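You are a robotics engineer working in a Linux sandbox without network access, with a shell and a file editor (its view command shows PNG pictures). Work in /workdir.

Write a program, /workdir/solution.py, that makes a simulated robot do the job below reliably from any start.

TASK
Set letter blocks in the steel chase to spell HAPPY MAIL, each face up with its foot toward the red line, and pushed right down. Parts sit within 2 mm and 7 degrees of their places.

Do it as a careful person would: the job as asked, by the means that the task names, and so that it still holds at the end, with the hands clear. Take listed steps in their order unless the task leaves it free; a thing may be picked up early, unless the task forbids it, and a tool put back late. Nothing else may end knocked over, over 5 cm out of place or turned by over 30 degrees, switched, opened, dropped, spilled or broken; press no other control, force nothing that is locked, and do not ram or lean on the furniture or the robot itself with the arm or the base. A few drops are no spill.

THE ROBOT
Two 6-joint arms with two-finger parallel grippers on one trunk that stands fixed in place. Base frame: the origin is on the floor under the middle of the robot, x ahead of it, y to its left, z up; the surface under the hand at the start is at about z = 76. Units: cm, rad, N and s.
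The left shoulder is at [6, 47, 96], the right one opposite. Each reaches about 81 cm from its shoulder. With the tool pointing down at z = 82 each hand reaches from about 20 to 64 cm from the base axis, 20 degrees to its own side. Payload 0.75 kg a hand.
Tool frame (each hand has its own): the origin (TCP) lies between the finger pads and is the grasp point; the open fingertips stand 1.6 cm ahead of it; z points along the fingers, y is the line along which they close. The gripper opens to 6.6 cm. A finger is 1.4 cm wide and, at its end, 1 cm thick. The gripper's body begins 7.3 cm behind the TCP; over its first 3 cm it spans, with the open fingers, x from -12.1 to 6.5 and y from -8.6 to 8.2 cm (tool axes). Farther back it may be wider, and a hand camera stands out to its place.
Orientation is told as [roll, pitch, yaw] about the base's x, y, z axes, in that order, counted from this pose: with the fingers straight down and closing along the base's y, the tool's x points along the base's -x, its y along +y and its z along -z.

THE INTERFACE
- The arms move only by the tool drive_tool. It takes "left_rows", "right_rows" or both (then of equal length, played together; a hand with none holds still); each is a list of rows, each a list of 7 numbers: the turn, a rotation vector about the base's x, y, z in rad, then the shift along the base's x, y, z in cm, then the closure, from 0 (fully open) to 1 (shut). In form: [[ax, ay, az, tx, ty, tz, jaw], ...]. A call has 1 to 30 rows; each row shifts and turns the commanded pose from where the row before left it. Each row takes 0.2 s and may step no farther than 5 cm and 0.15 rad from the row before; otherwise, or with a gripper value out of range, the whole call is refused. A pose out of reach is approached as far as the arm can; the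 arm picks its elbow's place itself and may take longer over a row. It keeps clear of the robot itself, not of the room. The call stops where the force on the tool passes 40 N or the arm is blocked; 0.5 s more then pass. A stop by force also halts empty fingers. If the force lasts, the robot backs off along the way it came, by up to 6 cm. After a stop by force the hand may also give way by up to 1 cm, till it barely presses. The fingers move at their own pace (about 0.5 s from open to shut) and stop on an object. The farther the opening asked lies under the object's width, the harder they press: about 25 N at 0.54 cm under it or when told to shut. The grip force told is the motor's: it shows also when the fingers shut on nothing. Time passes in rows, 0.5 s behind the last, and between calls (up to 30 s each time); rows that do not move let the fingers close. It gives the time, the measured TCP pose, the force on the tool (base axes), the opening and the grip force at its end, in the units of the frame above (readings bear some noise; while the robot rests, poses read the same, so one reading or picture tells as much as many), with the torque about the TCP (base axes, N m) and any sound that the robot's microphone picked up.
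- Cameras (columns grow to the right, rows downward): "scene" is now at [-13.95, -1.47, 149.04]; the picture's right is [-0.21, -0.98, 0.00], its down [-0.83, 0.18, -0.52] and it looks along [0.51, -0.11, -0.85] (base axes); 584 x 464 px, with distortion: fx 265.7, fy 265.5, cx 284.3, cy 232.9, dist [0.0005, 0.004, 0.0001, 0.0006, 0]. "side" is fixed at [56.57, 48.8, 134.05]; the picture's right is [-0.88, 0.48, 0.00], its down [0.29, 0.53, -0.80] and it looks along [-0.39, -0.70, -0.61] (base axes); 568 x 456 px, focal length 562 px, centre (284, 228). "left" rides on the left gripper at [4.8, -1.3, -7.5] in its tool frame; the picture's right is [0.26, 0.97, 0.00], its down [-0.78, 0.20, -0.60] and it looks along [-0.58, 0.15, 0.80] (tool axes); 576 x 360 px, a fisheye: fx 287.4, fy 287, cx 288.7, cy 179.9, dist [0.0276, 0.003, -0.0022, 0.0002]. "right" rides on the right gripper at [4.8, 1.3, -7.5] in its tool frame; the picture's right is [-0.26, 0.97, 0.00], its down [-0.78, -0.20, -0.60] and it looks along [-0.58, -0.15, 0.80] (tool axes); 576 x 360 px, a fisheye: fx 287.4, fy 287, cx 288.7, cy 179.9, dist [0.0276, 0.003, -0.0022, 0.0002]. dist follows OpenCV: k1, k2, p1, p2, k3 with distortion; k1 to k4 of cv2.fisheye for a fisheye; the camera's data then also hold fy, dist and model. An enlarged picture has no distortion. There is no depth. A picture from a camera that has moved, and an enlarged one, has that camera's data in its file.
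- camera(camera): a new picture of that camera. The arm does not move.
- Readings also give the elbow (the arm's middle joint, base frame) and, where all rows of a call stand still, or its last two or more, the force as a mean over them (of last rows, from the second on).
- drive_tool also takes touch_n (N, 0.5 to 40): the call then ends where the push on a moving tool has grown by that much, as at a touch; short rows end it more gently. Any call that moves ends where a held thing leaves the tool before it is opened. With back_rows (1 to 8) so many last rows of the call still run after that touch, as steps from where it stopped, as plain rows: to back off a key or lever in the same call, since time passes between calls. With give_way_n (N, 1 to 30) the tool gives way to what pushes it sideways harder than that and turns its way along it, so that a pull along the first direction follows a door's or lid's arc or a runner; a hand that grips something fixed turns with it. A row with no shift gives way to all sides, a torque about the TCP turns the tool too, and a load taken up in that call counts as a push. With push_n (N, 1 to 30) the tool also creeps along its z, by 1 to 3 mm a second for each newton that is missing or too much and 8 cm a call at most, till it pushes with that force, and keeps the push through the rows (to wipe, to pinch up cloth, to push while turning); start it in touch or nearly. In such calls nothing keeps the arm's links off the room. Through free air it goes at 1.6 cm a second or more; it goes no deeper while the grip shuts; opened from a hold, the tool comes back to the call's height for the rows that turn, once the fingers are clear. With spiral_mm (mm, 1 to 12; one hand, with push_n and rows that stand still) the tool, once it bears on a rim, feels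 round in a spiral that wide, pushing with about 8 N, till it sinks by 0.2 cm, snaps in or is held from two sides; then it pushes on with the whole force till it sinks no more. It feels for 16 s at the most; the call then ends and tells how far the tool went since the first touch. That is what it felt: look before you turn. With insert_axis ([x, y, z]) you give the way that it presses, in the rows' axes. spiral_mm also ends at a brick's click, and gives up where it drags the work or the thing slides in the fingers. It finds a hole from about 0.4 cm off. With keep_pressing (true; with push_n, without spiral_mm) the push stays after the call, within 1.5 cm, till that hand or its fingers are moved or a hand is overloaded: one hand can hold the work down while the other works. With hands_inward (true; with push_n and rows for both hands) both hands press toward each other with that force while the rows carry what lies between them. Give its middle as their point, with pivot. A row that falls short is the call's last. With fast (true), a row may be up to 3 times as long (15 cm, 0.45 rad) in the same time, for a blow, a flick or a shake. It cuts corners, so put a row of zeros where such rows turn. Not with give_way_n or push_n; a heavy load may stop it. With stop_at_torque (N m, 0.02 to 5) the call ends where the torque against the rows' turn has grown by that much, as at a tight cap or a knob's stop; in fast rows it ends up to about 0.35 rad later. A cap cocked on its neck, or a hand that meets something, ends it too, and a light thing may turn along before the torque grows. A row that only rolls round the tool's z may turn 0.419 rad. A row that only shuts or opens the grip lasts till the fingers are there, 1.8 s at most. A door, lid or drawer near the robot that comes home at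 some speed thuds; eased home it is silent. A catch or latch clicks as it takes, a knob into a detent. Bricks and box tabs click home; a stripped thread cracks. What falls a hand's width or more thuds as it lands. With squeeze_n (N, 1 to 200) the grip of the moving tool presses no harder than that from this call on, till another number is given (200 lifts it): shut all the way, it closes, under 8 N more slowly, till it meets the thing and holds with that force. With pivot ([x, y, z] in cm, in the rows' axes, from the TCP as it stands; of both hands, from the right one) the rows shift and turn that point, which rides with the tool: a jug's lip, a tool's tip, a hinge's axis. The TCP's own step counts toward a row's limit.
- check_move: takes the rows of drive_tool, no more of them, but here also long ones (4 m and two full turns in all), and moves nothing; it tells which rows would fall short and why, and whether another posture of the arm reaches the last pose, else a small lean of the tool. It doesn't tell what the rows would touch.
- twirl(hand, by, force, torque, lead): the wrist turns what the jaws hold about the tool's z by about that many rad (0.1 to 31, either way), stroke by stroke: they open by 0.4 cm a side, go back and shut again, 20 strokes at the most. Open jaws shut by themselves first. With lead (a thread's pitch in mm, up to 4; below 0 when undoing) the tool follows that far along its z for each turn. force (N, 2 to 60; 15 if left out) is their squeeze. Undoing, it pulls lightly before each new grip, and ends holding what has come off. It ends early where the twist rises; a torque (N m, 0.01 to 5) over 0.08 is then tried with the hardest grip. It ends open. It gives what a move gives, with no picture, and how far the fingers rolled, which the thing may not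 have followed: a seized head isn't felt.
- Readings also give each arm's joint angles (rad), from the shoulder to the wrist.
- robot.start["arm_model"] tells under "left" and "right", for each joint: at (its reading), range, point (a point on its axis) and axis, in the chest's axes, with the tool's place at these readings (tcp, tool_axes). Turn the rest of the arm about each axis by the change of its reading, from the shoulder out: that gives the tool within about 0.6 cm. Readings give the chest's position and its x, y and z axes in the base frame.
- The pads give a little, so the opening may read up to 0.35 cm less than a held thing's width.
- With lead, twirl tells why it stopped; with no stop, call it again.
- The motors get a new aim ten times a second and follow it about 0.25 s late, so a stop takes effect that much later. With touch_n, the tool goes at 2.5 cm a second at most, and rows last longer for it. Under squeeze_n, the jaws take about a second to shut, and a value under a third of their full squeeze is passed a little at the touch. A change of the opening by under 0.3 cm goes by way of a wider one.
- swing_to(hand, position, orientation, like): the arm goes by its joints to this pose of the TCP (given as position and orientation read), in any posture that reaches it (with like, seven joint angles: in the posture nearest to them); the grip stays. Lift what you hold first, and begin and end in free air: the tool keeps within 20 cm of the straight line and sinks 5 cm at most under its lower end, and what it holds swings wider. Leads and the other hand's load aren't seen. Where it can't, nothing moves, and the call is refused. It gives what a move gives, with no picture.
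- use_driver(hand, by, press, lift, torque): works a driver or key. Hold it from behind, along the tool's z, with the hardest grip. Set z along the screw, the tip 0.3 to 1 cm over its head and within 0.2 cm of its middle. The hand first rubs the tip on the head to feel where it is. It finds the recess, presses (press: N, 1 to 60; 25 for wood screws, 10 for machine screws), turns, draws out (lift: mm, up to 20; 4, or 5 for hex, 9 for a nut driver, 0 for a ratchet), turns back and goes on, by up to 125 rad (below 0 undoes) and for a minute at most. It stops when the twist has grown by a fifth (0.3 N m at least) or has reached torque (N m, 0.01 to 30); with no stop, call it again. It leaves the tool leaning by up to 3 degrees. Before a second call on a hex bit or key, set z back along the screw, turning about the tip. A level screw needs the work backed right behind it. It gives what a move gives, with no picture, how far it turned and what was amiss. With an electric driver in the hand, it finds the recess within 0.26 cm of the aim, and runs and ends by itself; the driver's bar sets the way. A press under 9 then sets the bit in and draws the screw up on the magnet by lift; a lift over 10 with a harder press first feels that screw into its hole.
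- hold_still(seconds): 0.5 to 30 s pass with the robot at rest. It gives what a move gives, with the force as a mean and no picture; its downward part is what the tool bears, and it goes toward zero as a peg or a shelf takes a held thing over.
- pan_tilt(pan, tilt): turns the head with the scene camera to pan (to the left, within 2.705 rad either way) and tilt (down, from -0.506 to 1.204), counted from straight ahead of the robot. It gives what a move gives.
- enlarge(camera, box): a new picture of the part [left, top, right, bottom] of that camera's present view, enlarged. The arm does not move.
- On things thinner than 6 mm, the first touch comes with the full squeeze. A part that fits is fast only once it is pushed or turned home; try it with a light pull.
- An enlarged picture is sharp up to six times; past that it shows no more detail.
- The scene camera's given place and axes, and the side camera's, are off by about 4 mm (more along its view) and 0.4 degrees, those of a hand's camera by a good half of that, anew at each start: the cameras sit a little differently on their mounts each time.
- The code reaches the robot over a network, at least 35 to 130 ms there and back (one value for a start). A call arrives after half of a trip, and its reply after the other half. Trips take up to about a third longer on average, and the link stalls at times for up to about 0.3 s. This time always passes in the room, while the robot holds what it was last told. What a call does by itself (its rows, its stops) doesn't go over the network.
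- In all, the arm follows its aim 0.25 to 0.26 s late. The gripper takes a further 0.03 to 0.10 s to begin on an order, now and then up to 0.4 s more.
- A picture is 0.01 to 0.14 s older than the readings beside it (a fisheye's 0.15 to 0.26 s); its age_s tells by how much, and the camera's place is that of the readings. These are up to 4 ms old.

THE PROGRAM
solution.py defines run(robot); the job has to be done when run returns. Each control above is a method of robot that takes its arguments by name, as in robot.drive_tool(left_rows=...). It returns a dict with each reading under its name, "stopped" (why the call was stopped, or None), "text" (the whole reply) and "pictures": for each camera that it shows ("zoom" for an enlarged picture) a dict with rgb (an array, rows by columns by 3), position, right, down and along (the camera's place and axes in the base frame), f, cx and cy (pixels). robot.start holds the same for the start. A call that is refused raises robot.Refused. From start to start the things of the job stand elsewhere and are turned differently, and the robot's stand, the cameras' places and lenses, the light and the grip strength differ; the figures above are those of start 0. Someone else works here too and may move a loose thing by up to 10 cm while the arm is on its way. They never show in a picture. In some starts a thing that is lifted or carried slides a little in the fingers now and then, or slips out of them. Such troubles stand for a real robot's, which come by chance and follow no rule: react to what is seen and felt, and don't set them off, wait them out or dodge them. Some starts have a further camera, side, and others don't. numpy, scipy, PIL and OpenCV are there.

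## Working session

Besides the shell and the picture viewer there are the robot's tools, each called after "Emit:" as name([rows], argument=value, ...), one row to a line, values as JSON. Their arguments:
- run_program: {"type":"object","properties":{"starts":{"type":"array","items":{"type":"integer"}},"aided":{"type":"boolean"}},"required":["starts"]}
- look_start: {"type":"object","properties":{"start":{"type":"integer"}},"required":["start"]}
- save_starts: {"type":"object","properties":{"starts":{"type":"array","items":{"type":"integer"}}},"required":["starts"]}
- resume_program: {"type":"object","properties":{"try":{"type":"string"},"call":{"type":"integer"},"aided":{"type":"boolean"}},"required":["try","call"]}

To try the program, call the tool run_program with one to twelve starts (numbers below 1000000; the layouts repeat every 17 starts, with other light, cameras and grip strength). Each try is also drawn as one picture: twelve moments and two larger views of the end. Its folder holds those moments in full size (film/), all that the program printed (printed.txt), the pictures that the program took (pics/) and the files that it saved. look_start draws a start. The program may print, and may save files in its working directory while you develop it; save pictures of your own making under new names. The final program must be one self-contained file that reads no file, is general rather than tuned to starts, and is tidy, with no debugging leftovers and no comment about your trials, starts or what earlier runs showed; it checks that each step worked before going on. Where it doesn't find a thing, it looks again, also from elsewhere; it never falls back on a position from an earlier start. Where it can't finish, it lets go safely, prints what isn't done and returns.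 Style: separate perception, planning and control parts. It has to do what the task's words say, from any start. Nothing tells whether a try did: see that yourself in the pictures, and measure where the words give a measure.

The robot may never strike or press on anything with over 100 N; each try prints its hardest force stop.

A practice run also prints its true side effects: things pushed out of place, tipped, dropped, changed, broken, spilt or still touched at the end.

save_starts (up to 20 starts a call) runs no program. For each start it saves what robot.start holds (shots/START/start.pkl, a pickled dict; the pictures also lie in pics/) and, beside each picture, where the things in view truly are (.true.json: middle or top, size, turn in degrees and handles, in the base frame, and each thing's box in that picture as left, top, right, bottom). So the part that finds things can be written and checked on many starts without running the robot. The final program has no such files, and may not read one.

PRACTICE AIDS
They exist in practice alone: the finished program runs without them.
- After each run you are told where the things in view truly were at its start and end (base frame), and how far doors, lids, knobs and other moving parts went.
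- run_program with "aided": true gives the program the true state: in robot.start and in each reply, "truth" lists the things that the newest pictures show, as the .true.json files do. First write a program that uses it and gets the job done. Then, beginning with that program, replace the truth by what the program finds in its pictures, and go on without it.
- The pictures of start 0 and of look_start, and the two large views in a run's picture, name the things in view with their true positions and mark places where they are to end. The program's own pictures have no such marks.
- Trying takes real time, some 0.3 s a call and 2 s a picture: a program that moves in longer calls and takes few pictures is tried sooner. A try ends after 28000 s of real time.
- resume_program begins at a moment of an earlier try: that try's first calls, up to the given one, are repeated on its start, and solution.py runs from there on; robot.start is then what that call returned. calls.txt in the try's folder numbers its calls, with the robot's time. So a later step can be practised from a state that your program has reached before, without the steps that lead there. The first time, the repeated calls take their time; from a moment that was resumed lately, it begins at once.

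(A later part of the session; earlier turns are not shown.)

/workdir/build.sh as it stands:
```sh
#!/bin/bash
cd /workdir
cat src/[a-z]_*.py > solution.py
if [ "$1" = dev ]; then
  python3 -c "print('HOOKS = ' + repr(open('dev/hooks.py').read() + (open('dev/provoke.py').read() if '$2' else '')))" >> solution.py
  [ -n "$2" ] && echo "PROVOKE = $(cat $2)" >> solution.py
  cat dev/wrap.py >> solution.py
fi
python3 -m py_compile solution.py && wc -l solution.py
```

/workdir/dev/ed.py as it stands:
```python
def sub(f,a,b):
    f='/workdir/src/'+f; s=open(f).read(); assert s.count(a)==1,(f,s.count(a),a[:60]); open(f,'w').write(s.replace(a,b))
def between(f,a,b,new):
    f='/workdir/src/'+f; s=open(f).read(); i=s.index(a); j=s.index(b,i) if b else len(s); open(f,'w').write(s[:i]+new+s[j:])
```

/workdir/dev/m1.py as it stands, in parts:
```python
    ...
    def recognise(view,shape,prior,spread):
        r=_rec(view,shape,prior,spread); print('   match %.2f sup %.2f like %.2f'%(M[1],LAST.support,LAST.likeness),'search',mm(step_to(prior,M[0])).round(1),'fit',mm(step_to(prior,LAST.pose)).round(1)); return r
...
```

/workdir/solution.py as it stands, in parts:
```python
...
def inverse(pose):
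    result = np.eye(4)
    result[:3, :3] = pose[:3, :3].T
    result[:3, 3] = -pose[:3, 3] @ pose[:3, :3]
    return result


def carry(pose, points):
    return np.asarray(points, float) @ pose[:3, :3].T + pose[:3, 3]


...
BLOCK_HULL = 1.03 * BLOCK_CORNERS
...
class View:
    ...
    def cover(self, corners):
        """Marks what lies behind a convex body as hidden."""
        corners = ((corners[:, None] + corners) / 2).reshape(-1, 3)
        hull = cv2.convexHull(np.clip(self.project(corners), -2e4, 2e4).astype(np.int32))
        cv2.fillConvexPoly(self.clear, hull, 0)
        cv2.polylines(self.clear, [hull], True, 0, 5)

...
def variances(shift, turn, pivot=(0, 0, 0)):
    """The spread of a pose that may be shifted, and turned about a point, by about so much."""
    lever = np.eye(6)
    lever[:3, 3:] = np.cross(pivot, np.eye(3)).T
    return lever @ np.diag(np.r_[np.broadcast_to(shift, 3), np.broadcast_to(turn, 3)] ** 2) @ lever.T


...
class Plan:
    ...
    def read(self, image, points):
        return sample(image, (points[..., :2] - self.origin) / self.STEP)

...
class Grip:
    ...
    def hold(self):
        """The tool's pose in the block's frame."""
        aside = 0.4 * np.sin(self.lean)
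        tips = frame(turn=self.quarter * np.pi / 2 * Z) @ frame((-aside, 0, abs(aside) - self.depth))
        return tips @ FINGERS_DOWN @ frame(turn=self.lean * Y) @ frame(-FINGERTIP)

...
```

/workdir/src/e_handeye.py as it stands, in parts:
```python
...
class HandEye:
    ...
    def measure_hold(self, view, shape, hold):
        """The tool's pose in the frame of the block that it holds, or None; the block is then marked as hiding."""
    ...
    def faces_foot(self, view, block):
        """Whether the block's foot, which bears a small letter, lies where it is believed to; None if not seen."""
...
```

```bash
cd /workdir && cat src/e_handeye.py src/h_job.py
```

```text
# ======================================================================
# Perception: what a hand's camera shows
# ======================================================================

# How far a block may be from where it is believed: on a level surface, in a pocket, or any way up.
STANDING_DOUBT = variances((0.15, 0.15, 0.02), (0, 0, 0.04))
SEATED_DOUBT = variances((0.1, 0.1, 0.3), 0.05)
WIDE_DOUBT = variances(0.5, 0.25, BLOCK_CENTRE)
LYING_DOUBT = variances(0.2, 0.06)
BLOCK_BIAS = variances((0.01, 0.01, 0.06), (0.02, 0.02, 0.003))


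class HandEye:
    """Where a hand truly is, learnt from how known things look from it.

    The errors of the readings are six joint offsets, the sag of two joints, a shift of the
    whole arm, and a small rest that changes as the hand moves.
    """

    REST = variances(0.1, 0.006)

    def __init__(self, chain, start, side):
        reading = tool_reading(start, side)
        self.chain = chain
        self.told_mount = inverse(View(start["pictures"][side]).pose) @ reading
        self.mount = self.told_mount
        self.start_over(reading)

    def start_over(self, reading):
        """Forgets all that was learnt of the errors."""
        self.reading = reading
        self.errors = np.zeros(17)
        self.spread = np.diag(np.r_[[0.035] * 6, [3e-4] * 2, [0.9, 0.9, 0.5], np.sqrt(np.diag(self.REST))] ** 2)
        self.narrow(self.slopes(reading, self.true_pose(reading)), np.linalg.inv(variances(1.2, 0.07)), 0)

    def true_pose(self, reading, errors=None):
        errors = self.errors if errors is None else errors
        q = self.chain.solve(reading)
        elbow, wrist = self.chain.reach(q)
        sag = [0, errors[6] * wrist, errors[7] * (wrist - elbow), 0, 0, 0]
        change = inverse(self.chain.pose(q)) @ self.chain.pose(q + errors[:6] + sag)
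        return nudged(frame(errors[8:11]) @ reading @ change, errors[11:])

    def reading_for(self, pose, rounds=4):
        reading = pose
        for _ in range(rounds):
            reading = pose @ inverse(self.true_pose(reading)) @ reading
        return reading

    def slopes(self, reading, pose):
        """How the pose of a thing, as seen from the hand, changes with each error."""
        seen = inverse(self.true_pose(reading)) @ pose
        return np.transpose([step_to(seen, inverse(self.true_pose(reading, self.errors + change)) @ pose) / 1e-5
                             for change in 1e-5 * np.eye(len(self.errors))])

    def narrow(self, slopes, information, other_spread):
        spread = slopes @ self.spread @ slopes.T + other_spread
        weight = np.linalg.solve(information @ spread + np.eye(6), information)
        self.spread = self.spread - self.spread @ slopes.T @ weight @ slopes @ self.spread
        self.spread = (self.spread + self.spread.T) / 2

    def loosen(self, shift):
        """Allows for the things having been measured anew."""
        self.spread[8:10, 8:10] += shift ** 2 * np.eye(2)

    def follow(self, reading):
        """Lets the rest fade with the way that the hand has gone."""
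        step = step_to(self.reading, reading)
        kept = np.exp(-np.linalg.norm(step[:3]) / 15 - np.linalg.norm(step[3:]))
        fading = np.r_[np.ones(11), np.full(6, kept)]
        self.errors, self.spread = self.errors * fading, self.spread * np.outer(fading, fading)
        self.spread[11:, 11:] += (1 - kept ** 2) * self.REST
        self.reading = reading

    def find_fingers(self, view, opening):
        """Measures how the camera sits on the hand; False where the fingers don't show well."""
        fingers, spread = FingersShape(opening), variances(0.3, 0)
        guess, _ = search(view, fingers.patterns(inverse(self.told_mount)[:3, 3]), self.told_mount, spread)
        sighting = fit(view, fingers, self.told_mount, spread, guess, 0.1)
        if sighting.support > 0.6:
            self.mount = sighting.pose
        return sighting.support > 0.6

    def in_camera(self, pose):
        return self.mount @ inverse(self.true_pose(self.reading)) @ pose

    def sight(self, view, shape, pose, doubt, bias):
        """Learns from a thing believed to be within the doubt of the pose; gives its pose, or None if not seen."""
        prior, slopes = self.in_camera(pose), self.slopes(self.reading, pose)
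        spread = slopes @ self.spread @ slopes.T + doubt + bias
        sighting = recognise(view, shape, prior, spread)
        if sighting is None:
            return None
        surprise = np.linalg.solve(spread, step_to(prior, sighting.pose))
        self.errors = self.errors + self.spread @ slopes.T @ surprise
        self.narrow(slopes, sighting.information, doubt + bias)
        view.pose = inverse(self.in_camera(np.eye(4)))
        return nudged(pose, doubt @ surprise)

    def take_bearings(self, view, chase, blocks):
        """Learns the errors roughly from a wide picture of the chase, however large they are; False if not seen."""
        prior, slopes = self.in_camera(chase), self.slopes(self.reading, chase)
        spread = slopes @ self.spread @ slopes.T
        bodies = [carry(inverse(chase) @ block.pose, BLOCK_HULL) for block in blocks]
        sighting = single_out_chase(view, prior, spread, bodies)
        if sighting is not None:
            for _ in range(2):
                off = step_to(self.in_camera(chase), sighting.pose)
                self.errors = self.errors + self.spread @ slopes.T @ np.linalg.solve(spread, off)
            self.narrow(slopes, np.linalg.inv(variances(0.3, 0.03)), 0)
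        return sighting is not None

    def sight_chase(self, view, chase, blocks):
        view = view.without(carry(self.in_camera(block.pose), BLOCK_HULL) for block in blocks)
        below = inverse(self.in_camera(chase)) @ self.mount
        bias = variances((0.01, 0.01, 0.03), (0.025, 0.008, 0.002), below[:3, 3] * [1, 1, 0])
        return self.sight(view, CHASE, chase, np.zeros((6, 6)), bias) is not None

    def sight_block(self, view, scene, block, doubt):
        """Measures a block, allowing for more than the doubt if need be; False where it doesn't show."""
        if block.letter == BLANK:
            return self.sight_blank(view, block)
        shape, prior = LetterShape(block.letter, scene.shown_height(block.pose)), self.in_camera(block.pose)
        pose = self.sight(view, shape, block.pose, doubt, BLOCK_BIAS) if tilt(block.pose) < 0.05 else None
        if pose is None:
            seen = trace(view, shape, prior, WIDE_DOUBT, range(1 if block.foot_known else 4))
            pose = None if seen is None else block.pose @ inverse(prior) @ seen
        if pose is not None:
            block.pose = pose
        return pose is not None

    @staticmethod
    def sight_blank(view, block):
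        for pose in Plan([view], block.pose[2, 3] - BLOCK_HEIGHT + 2 * BLOCK_HALF).find_blanks(0.5):
            if apart(block.pose, pose) < 1.0:
                turn = wrap(4 * (heading(pose) - heading(block.pose))) / 4
                block.pose = frame((*pose[:2, 3], block.pose[2, 3]), (heading(block.pose) + turn) * Z)
                return True
        return False

    def read_face(self, view, pose, letters):
        """The block whose face, with one of the letters any way round, shows at this pose; None if none does."""
        def match(block):
            prior = self.in_camera(block.pose)
            return search(view, LETTERS[block.letter].patterns(inverse(prior)[:3, 3]), prior, LYING_DOUBT, 600)[1]

        block = max((Block.as_seen(letter, pose @ frame(turn=quarter * np.pi / 2 * Z))
                     for letter in letters for quarter in range(4)), key=match)
        block.pose = self.sight(view, LETTERS[block.letter], block.pose, LYING_DOUBT, BLOCK_BIAS)
        return None if block.pose is None else block

    def measure_hold(self, view, shape, hold):
        """The tool's pose in the frame of the block that it holds, or None; the block is then marked as hiding."""
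        order = slice(None) if abs(hold[1, 1]) > 0.7 else [1, 0, 2]
        for slide, swing in ((0.2, 0.1), (0.5, 0.35), (0.9, 0.6)):
            spread = variances(np.array([slide, 0.06, slide])[order], np.array([0.025, swing, 0.025])[order], -0.6 * Z)
            sighting = recognise(view, shape, self.mount @ inverse(hold), spread)
            if sighting is not None:
                view.cover(carry(sighting.pose, BLOCK_HULL))
                return inverse(sighting.pose) @ self.mount
        return None

    def faces_foot(self, view, block):
        """Whether the block's foot, which bears a small letter, lies where it is believed to; None if not seen."""
        pose = self.in_camera(block.pose)
        side = np.sign(inverse(pose)[1, 3])
        wall = grid(*[np.linspace(-0.65, 0.65, 27)] * 2)[..., [0, 2, 1]] + [0, side * BLOCK_HALF, -1.15]
        colours, shown = view.colours(carry(pose, wall))
        if shown.mean() < 0.9:
            return None
        dark, light = np.percentile(colours[shown] @ DARK_TO_LIGHT, [4, 70])
        return (dark < 0.68 * light) == (side < 0)


# ======================================================================
# Control: the job
# ======================================================================

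MOST_ROUNDS, MOST_IDLE_ROUNDS, MOST_TRANSFERS = 20, 6, 80
HEAD_POSES = [(0.0, 0.98), (0.0, 0.98), (0.2, 0.9), (-0.2, 1.05)]


class Job:
    def __init__(self, robot):
        self.robot = robot
        self.arms = {side: Arm(robot, side) for side in ("left", "right")}
        self.eyes = {side: arm.eye for side, arm in self.arms.items()}
        self.calibrated, self.proven, self.busy_side = set(), set(), None
        self.scene, self.bumps, self.overviews = Scene(), [], []
        self.unchecked, self.reseated = list(POCKET_X), Counter()
        self.transfers = self.idle_rounds = 0

    @property
    def planner(self):
        return Planner(self.scene, self.eyes, self.bumps)

    def run(self):
        """Works in rounds, each from a fresh look at the table; gives whether the job is done.

        A hand that meets a setback before it has moved a block as meant is calibrated anew.
        """
        for _ in range(MOST_ROUNDS):
            try:
                self.withdraw()
                self.survey()
                if not self.scene.empty_slots and not self.unchecked:
                    return True
                self.work()
            except (Setback, self.robot.Refused) as setback:
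                print("Looking again:", setback)
                self.calibrated -= {self.busy_side} - self.proven
            if self.idle_rounds >= MOST_IDLE_ROUNDS:
                break
        return False

    def withdraw(self):
        """Frees the hands and takes them out of the head camera's way."""
        for arm in self.arms.values():
            if arm.block is not None and not arm.holds_block():
                arm.block = None
                arm.set_opening(Grip.opening)
            if not arm.aim_known:
                arm.park()
            if arm.block is not None:
                self.set_aside(arm)
        for arm in self.arms.values():
            arm.park()

    def give_up(self):
        """Leaves with the hands empty and clear, as far as that goes, and tells what isn't done."""
        for _ in range(3):
            try:
                self.withdraw()
                break
            except (Setback, self.robot.Refused) as setback:
                print("The hands are not clear:", setback)
        empty = self.scene.empty_slots
        for label, slots in (("Not set:", empty), ("Not checked:", [s for s in self.unchecked if s not in empty])):
            if slots:
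                print(label, ", ".join(f"{TEXT[slot]} in place {slot + 1}" for slot in slots))

    def survey(self):
        """Reads the table anew, with the head turned otherwise where the last looks led to nothing."""
        pan, dip = HEAD_POSES[self.idle_rounds % len(HEAD_POSES)]
        self.idle_rounds += 1
        self.robot.pan_tilt(pan=pan, tilt=dip)
        wide = View(self.robot.camera(camera="scene")["pictures"]["scene"])
        views = [View(self.robot.enlarge(camera="scene", box=box)["pictures"]["zoom"]) for box in zoom_boxes(wide)]
        scene = read_scene(views, self.scene)
        if scene is None:
            raise Setback("the chase was not found")
        for eye in self.eyes.values():
            eye.loosen(0.1)
        self.scene = scene
        self.overviews = list(self.planner.overviews())

    def work(self):
        for side in self.arms:
            if side not in self.calibrated:
                self.calibrate(side)
        while (self.scene.empty_slots or self.unchecked) and self.transfers < MOST_TRANSFERS:
            if not self.scene.empty_slots:
                self.inspect(self.unchecked[-1])
            elif (transfer := self.planner.next_transfer()) is None:
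                self.search()
            elif transfer.block.letter == BLANK and not transfer.block.foot_known:
                self.find_face(transfer.block)
            elif transfer.goal is not None and not transfer.block.foot_known:
                self.find_foot(transfer.block)
            else:
                self.transfers += 1
                self.carry_out(transfer)

    # ---- Looking with the hands

    def take_up(self, side):
        """The arm, with the other one out of its way."""
        for other, arm in self.arms.items():
            if other != side:
                arm.park()
        self.busy_side = side
        return self.arms[side]

    def look_from(self, side, pose):
        """The arm, with its open hand at the pose."""
        arm = self.take_up(side)
        arm.travel(pose, TRAVEL_Z)
        arm.set_opening(FULL_OPENING)
        return arm

    def calibrate(self, side):
        """Finds the fingers in the hand's camera, and then the hand, at first roughly, from looks at the chase."""
        arm, eye, poses = self.take_up(side), self.eyes[side], self.planner.chase_lookouts(side)
        arm.rise(TRAVEL_Z)
        arm.set_opening(FULL_OPENING)
        eye.start_over(arm.reading)
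        pictures = itertools.chain([View(self.robot.start["pictures"][side])],
                                   (arm.picture(enlarged=False) for _ in arm.tour(raised(pose, 4) for pose in poses)))
        if not any(eye.find_fingers(view, arm.opening) for view in pictures):
            raise Setback(f"the {side} fingers were not found")
        looks = (arm.look(enlarged=False) for _ in arm.tour(poses))
        if not any(eye.take_bearings(view, self.scene.chase, self.scene.blocks) for view in looks):
            raise Setback(f"the {side} hand did not find the chase")
        for pose in arm.tour(poses):
            self.find_chase(arm, arm.look(enlarged=pose is poses[-1]))
        self.calibrated.add(side)

    def find_chase(self, arm, view):
        """Corrects the hand's pose by the chase in this picture or, failing that, in a wide one."""
        others = [block for block in self.scene.blocks if block is not arm.block]
        if not arm.eye.sight_chase(view, self.scene.chase, others):
            held = [Block(arm.block.letter, arm.held)] if arm.block else []
            if not arm.eye.sight_chase(arm.look(enlarged=False), self.scene.chase, others + held):
                raise Setback("the chase is not where it was")

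    def measure(self, arm, block):
        """Measures a loose block in a new picture, and gives that."""
        view = arm.look(subject=block.pose)
        if not arm.eye.sight_block(view, self.scene, block, STANDING_DOUBT):
            self.scene.forget(block)
            raise Setback(f"{block.letter} is not where it was")
        return view

    def disturbed(self, arm, block):
        """Whether a block, or what stands beside it, is found otherwise than was planned for."""
        planned = block.pose
        crowded = bool(self.scene.add_neighbours(self.measure(arm, block), block))
        return crowded or (np.abs(step_to(planned, block.pose)) > [0.7, 0.7, 0.7, 0.15, 0.15, 0.25]).any()

    def find_foot(self, block):
        """Looks at a side of a block whose letter reads the same upside down."""
        for side, pose in self.planner.wall_lookouts(block, (-1, 1))[:4]:
            arm = self.look_from(side, pose)
            view = self.measure(arm, block)
            if not block.upright:
                return
            as_believed = arm.eye.faces_foot(view, block)
            if as_believed is not None:
                block.pose = block.pose @ frame(turn=np.pi * (not as_believed) * Z)
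                block.foot_known = True
                return
        raise Setback(f"the foot of {block.letter} was not seen")

    def find_face(self, blank):
        """Looks at the sides of what may be a toppled block until one shows a letter; gives whether it is one."""
        sightings = []
        for _ in range(4):
            for lookout in self.planner.wall_lookouts(blank, [-1])[:1]:
                arm = self.look_from(*lookout)
                view = arm.look(subject=blank.pose)
                sightings.append(arm.eye.sight_blank(view, blank))
                if arm.eye.read_face(view, lying(blank.pose), self.scene.stray_letters):
                    self.scene.confirm(blank)
                    return True
            blank.pose = blank.pose @ frame(turn=np.pi / 2 * Z)
        face_down = sum(sightings) >= max(1, len(sightings) - 1) and not self.scene.over_pocket(blank)
        if face_down:
            self.scene.confirm(blank)
        else:
            self.scene.forget(blank)
        return face_down

    def search(self):
        """Looks over the table from near by for blocks that the head's camera doesn't show."""
        if not self.scene.lost_letters:
            raise Setback("no block can be taken to its pocket")
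        known = len(self.scene.blocks)
        while len(self.scene.blocks) == known:
            if not self.overviews:
                self.scene.phantoms.clear()
                raise Setback("not found: " + ", ".join(self.scene.lost_letters))
            view = self.look_from(*self.overviews.pop(0)).look(enlarged=False)
            self.scene.add_letters([view])
            self.scene.add_blanks([view])

    def inspect(self, slot):
        """Looks at a set block once more, after all its neighbours are in."""
        lookouts = self.planner.seat_lookouts(slot, self.busy_side)
        if not lookouts:
            raise Setback(f"no hand gets over {TEXT[slot]}")
        arm = self.look_from(*lookouts[0])
        self.find_chase(arm, arm.look())
        self.unchecked.remove(slot)
        self.check_seat(arm, slot)

    def check_seat(self, arm, slot):
        """Counts a set block as loose again unless it is right down in its pocket."""
        block, goal = self.scene.placed[slot], self.scene.chase @ seat(slot)
        block.pose = goal
        if not arm.eye.sight_block(arm.look(), self.scene, block, SEATED_DOUBT):
            del self.scene.placed[slot]
            raise Setback(f"{block.letter} is not in its pocket")
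        off, leniency = step_to(goal, block.pose), 1 + 0.2 * self.reseated[slot]
        if max(np.linalg.norm(off[:2]) / 0.3, off[2] / 0.12, np.linalg.norm(off[3:]) / 0.07) > leniency:
            print(f"{block.letter} is not right down")
            self.reseated[slot] += 1
            self.scene.unset(block)

    # ---- Moving blocks

    def carry_out(self, transfer):
        arm, block, grip = self.approach(transfer), transfer.block, transfer.grip
        self.scene.unset(block)
        if self.disturbed(arm, block):
            return
        self.poise(arm, block, grip)
        if block.letter != BLANK and block.upright and self.disturbed(arm, block):
            return
        self.unchecked = list(POCKET_X)
        self.pick(arm, block, grip)
        if transfer.goal is None:
            self.set_aside(arm)
            if block.letter == BLANK and self.find_face(block):
                self.turn_up(block)
        elif transfer.slot is None:
            self.stand_on_margin(arm, transfer.goal, grip.opening)
        else:
            self.insert(arm, transfer.goal, grip.opening)
            self.scene.loose.remove(block)
            self.scene.placed[transfer.slot] = block
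            self.check_seat(arm, transfer.slot)
        self.proven.add(arm.side)
        self.idle_rounds = 0

    def approach(self, transfer):
        """The arm, with its open hand over the block."""
        return self.look_from(transfer.side, raised(transfer.grip.at(transfer.block.pose), 3.2))

    @staticmethod
    def poise(arm, block, grip):
        """Narrows the fingers and brings their tips to just over the block."""
        arm.set_opening(grip.opening)
        arm.go(raised(grip.at(block.pose), 1.6), pace=0.8)

    def pick(self, arm, block, grip):
        grasp = grip.at(block.pose)
        arm.settle(raised(grasp, 1.6), 0.1, leeway=0.35)
        if arm.lower(raised(grasp, 0.1)) < 0.45:
            arm.settle(grasp, 0.15, leeway=0.15)
        if (arm.pose - grasp)[2, 3] > 0.3:
            self.bumps.extend(fingertips(arm.pose, grip.opening))
            raise Setback(f"the fingers did not get down beside {block.letter}")
        arm.set_opening(0)
        missed = step_to(grasp, arm.pose)[:3] * [1, 0, 1]
        arm.block, arm.hold = block, grip.hold @ frame(missed)
        if not arm.holds_block():
            if block.letter == BLANK:
                self.scene.forget(block)
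            raise Setback(f"{block.letter} is not between the fingers")

    def check_hold(self, arm):
        """Measures the held block and the chase in one picture."""
        view, shape = arm.look(), HeldShape(arm.block.letter, self.scene.shown_height(arm.held))
        hold = arm.eye.measure_hold(view, shape, arm.hold) if arm.holds_block() else None
        if hold is None:
            raise Setback(f"{arm.block.letter} is not in the fingers as it was")
        arm.hold = hold
        self.find_chase(arm, view)

    def hover_over(self, arm, pose, tolerance):
        """Brings the held block from above to just over a pose."""
        if abs(lean_of(arm.hold)) > MOST_LEAN + 0.05:
            raise Setback(f"{arm.block.letter} has turned in the fingers")
        arm.go(raised(pose, 0.75) @ arm.hold, pace=0.6)
        arm.settle(raised(pose, 0.7) @ arm.hold, 0.15)
        self.check_hold(arm)
        arm.settle(raised(pose, 0.5) @ arm.hold, tolerance)

    @staticmethod
    def leave(arm, pose, opening):
        """Lets go of the held block, which stands at the pose, and lifts the fingers clear of it."""
        arm.block.pose = pose
        arm.release(opening)
        arm.go(raised(arm.pose, 2.5), pace=0.6)

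    def stand_on_margin(self, arm, goal, opening):
        arm.travel(raised(goal, 2.0) @ arm.hold, TRAVEL_Z + 0.3)
        self.check_hold(arm)
        self.hover_over(arm, goal, 0.08)
        if arm.touch_down(goal @ arm.hold) > 0.5:
            raise Setback(f"something is under {arm.block.letter}")
        self.leave(arm, goal, opening)

    def insert(self, arm, goal, opening):
        """Tries the pocket's mouth lightly, and pushes the block right down once it has entered."""
        mouth, aside = raised(goal, POCKET_DEPTH), np.zeros(3)
        arm.travel(raised(mouth, 2.0) @ arm.hold, TRAVEL_Z + 0.3)
        self.check_hold(arm)
        for _ in range(8):
            self.hover_over(arm, mouth @ frame(aside), 0.04)
            arm.lower(mouth @ frame(aside - 0.55 * Z) @ arm.hold)
            self.check_hold(arm)
            off = carry(inverse(mouth) @ arm.held, -BLOCK_HEIGHT * Z) + BLOCK_HEIGHT * Z
            if -off[2] > 0.1 + min(2 * np.abs(off[:2]).max(), 0.25) and tilt(arm.held) < 0.1:
                arm.lower(goal @ frame(off * [0.5, 0.5, 0] - 0.4 * Z) @ arm.hold)
                self.check_hold(arm)
                if (arm.held - goal)[2, 3] < 0.4 and tilt(arm.held) < 0.1:
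                    return self.leave(arm, goal, opening)
            aside[:2] = np.clip(aside[:2] - 0.7 * off[:2], -0.13, 0.13)
            arm.go(raised(arm.pose, (mouth - arm.held)[2, 3] + 1.2), pace=0.6)
            self.check_hold(arm)
        raise Setback(f"{arm.block.letter} did not go into its pocket")

    def set_aside(self, arm):
        """Stands the held block on a free spot; one that the hand can't quite turn up falls the last bit."""
        arm.rise(TRAVEL_Z + 0.5)
        if arm.block.letter != BLANK:
            hold = arm.eye.measure_hold(arm.look(), LETTERS[arm.block.letter], arm.hold)
            arm.hold = arm.hold if hold is None else hold
        goal = self.planner.clearing(arm.side, arm.block, arm.hold)
        arm.travel(raised(goal, 1.0) @ arm.hold, TRAVEL_Z + 0.5)
        arm.settle(raised(goal, 1.0) @ arm.hold, 0.15)
        arm.touch_down(goal @ arm.hold)
        self.leave(arm, standing(goal), Grip.opening)

    def turn_up(self, block):
        """Takes a toppled block from the side of its face and stands it up; one that lies face down is rolled over."""
        block.pose, block.foot_known = lying(block.pose), False
        for looked in (False, True):
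            transfer = self.planner.aside(block)
            if transfer is None:
                raise Setback("no hand gets at the toppled block")
            arm = self.approach(transfer)
            if not looked and (face := arm.eye.read_face(arm.look(), block.pose, self.scene.stray_letters)):
                block.letter, block.pose, block.foot_known = face.letter, face.pose, face.foot_known
        self.poise(arm, block, transfer.grip)
        self.pick(arm, block, transfer.grip)
        self.set_aside(arm)


def run(robot):
    job = Job(robot)
    if job.run():
        print(f"{TEXT} is set.")
    else:
        job.give_up()
```

```bash
cd /workdir && export OMP_NUM_THREADS=1 OPENBLAS_NUM_THREADS=1 && python3 - <<'EOF'
exec(open('dev/ed.py').read())
between('e_handeye.py','    def measure_hold(','    def faces_foot(','''    def measure_hold(self, view, shape, hold):
        """The tool's pose in the frame of the block that it holds, or None; the block is then marked as hiding.

        Ever larger slides and swings are allowed for, until the picture bears one out well.
        """
        order, best = slice(None) if abs(hold[1, 1]) > 0.7 else [1, 0, 2], None
        for slide, swing, enough in ((0.2, 0.02, 1.0), (0.2, 0.1, 0.75), (0.5, 0.35, 0.75), (0.9, 0.6, 0.0)):
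            spread = variances(np.array([slide, 0.06, slide])[order], np.array([0.025, swing, 0.025])[order], -0.6 * Z)
            sighting = recognise(view, shape, self.mount @ inverse(hold), spread)
            best = max(filter(None, (best, sighting)), key=lambda seen: seen.likeness, default=None)
            if best is not None and best.support > enough:
                view.cover(carry(best.pose, BLOCK_HULL))
                return inverse(best.pose) @ self.mount
        return None

''')
EOF
./build.sh && awk 'length>120' solution.py; cat dev/lib.py | head -30; time python3 dev/m1.py | grep -v match
```

```text
1943 solution.py
import sys,json,glob,pickle,time,os
from PIL import Image
for f in sorted(glob.glob('/workdir/src/[a-z]_*.py')): exec(compile(open(f).read(),f,'exec'))
np.set_printoptions(precision=3,suppress=True,linewidth=200)
def loadpic(f):
    d=json.load(open(f[:-4]+'.json')); d['rgb']=np.array(Image.open(f).convert('RGB')); return d
def sheet(ims,cols,name='/workdir/pics/a.png',sc=1):
    ims=[Image.fromarray(p if p.dtype==np.uint8 else np.clip(p,0,255).astype(np.uint8)).convert('RGB') for p in ims]
    ims=[i.resize((int(i.size[0]*sc),int(i.size[1]*sc)),Image.LANCZOS) for i in ims]
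    w=max(i.size[0] for i in ims); h=max(i.size[1] for i in ims)
    W=Image.new('RGB',(w*cols,h*((len(ims)+cols-1)//cols)))
    for j,i in enumerate(ims): W.paste(i,((j%cols)*w,(j//cols)*h))
    W.save(name)
def overlay(view,items,gamma=.7,mask=True):
    im=(255*(view.rgb/255.)**gamma).astype(np.uint8).copy()
    if mask:
        e=cv2.morphologyEx(view.clear,cv2.MORPH_GRADIENT,np.ones((2,2)))>0; im[e]=(80,80,255)
    for shape,pose in items:
        P,T,C=shape.edges(inverse(pose)[:3,3]); u=view.project(carry(pose,P))
        for (x,y),c in zip(np.round(u).astype(int),C):
            if 0<=x<im.shape[1]-1 and 0<=y<im.shape[0]-1: im[y:y+2,x:x+2]=(0,255,0) if c.any() else (255,255,0)
    return im
def crop(view,items,centre,half=100,sc=4,gamma=.6):
    x0,y0=(np.array(centre)-half).astype(int); M=np.array([[sc,0,-x0*sc],[0,sc,-y0*sc]],float)
    im=cv2.warpAffine((255*(view.rgb/255.)**gamma).astype(np.uint8),M,(2*half*sc,)*2,flags=cv2.INTER_CUBIC)
    for shape,pose,col in items:
        P,T,C=shape.edges(inverse(pose)[:3,3]); u=(view.project(carry(pose,P))-[x0,y0])*sc
        for x,y in np.round(u).astype(int): cv2.circle(im,(int(x),int(y)),1,col,-1)
    return im
def asview(d):
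165 tool lean 3.1
   hold lean 1.5
168 tool lean 4.2
   hold lean 1.5
172 tool lean 4.3
   hold lean 1.6
174 tool lean 4.1
   hold lean 1.4
176 tool lean 4.2
   hold lean 1.3
180 tool lean 23.4
   hold lean 1.5
182 tool lean 23.2
   hold lean 1.6
185 tool lean 24.8
   hold lean 1.5
194 tool lean 24.4
   hold lean 1.7
197 tool lean 24.1
   hold lean 1.4
199 tool lean 25.0
   hold lean 1.5
204 tool lean 25.1
   hold lean 1.6
206 tool lean 24.9
   hold lean 1.7
real	0m6.701s
user	0m6.630s
sys	0m0.349s
```

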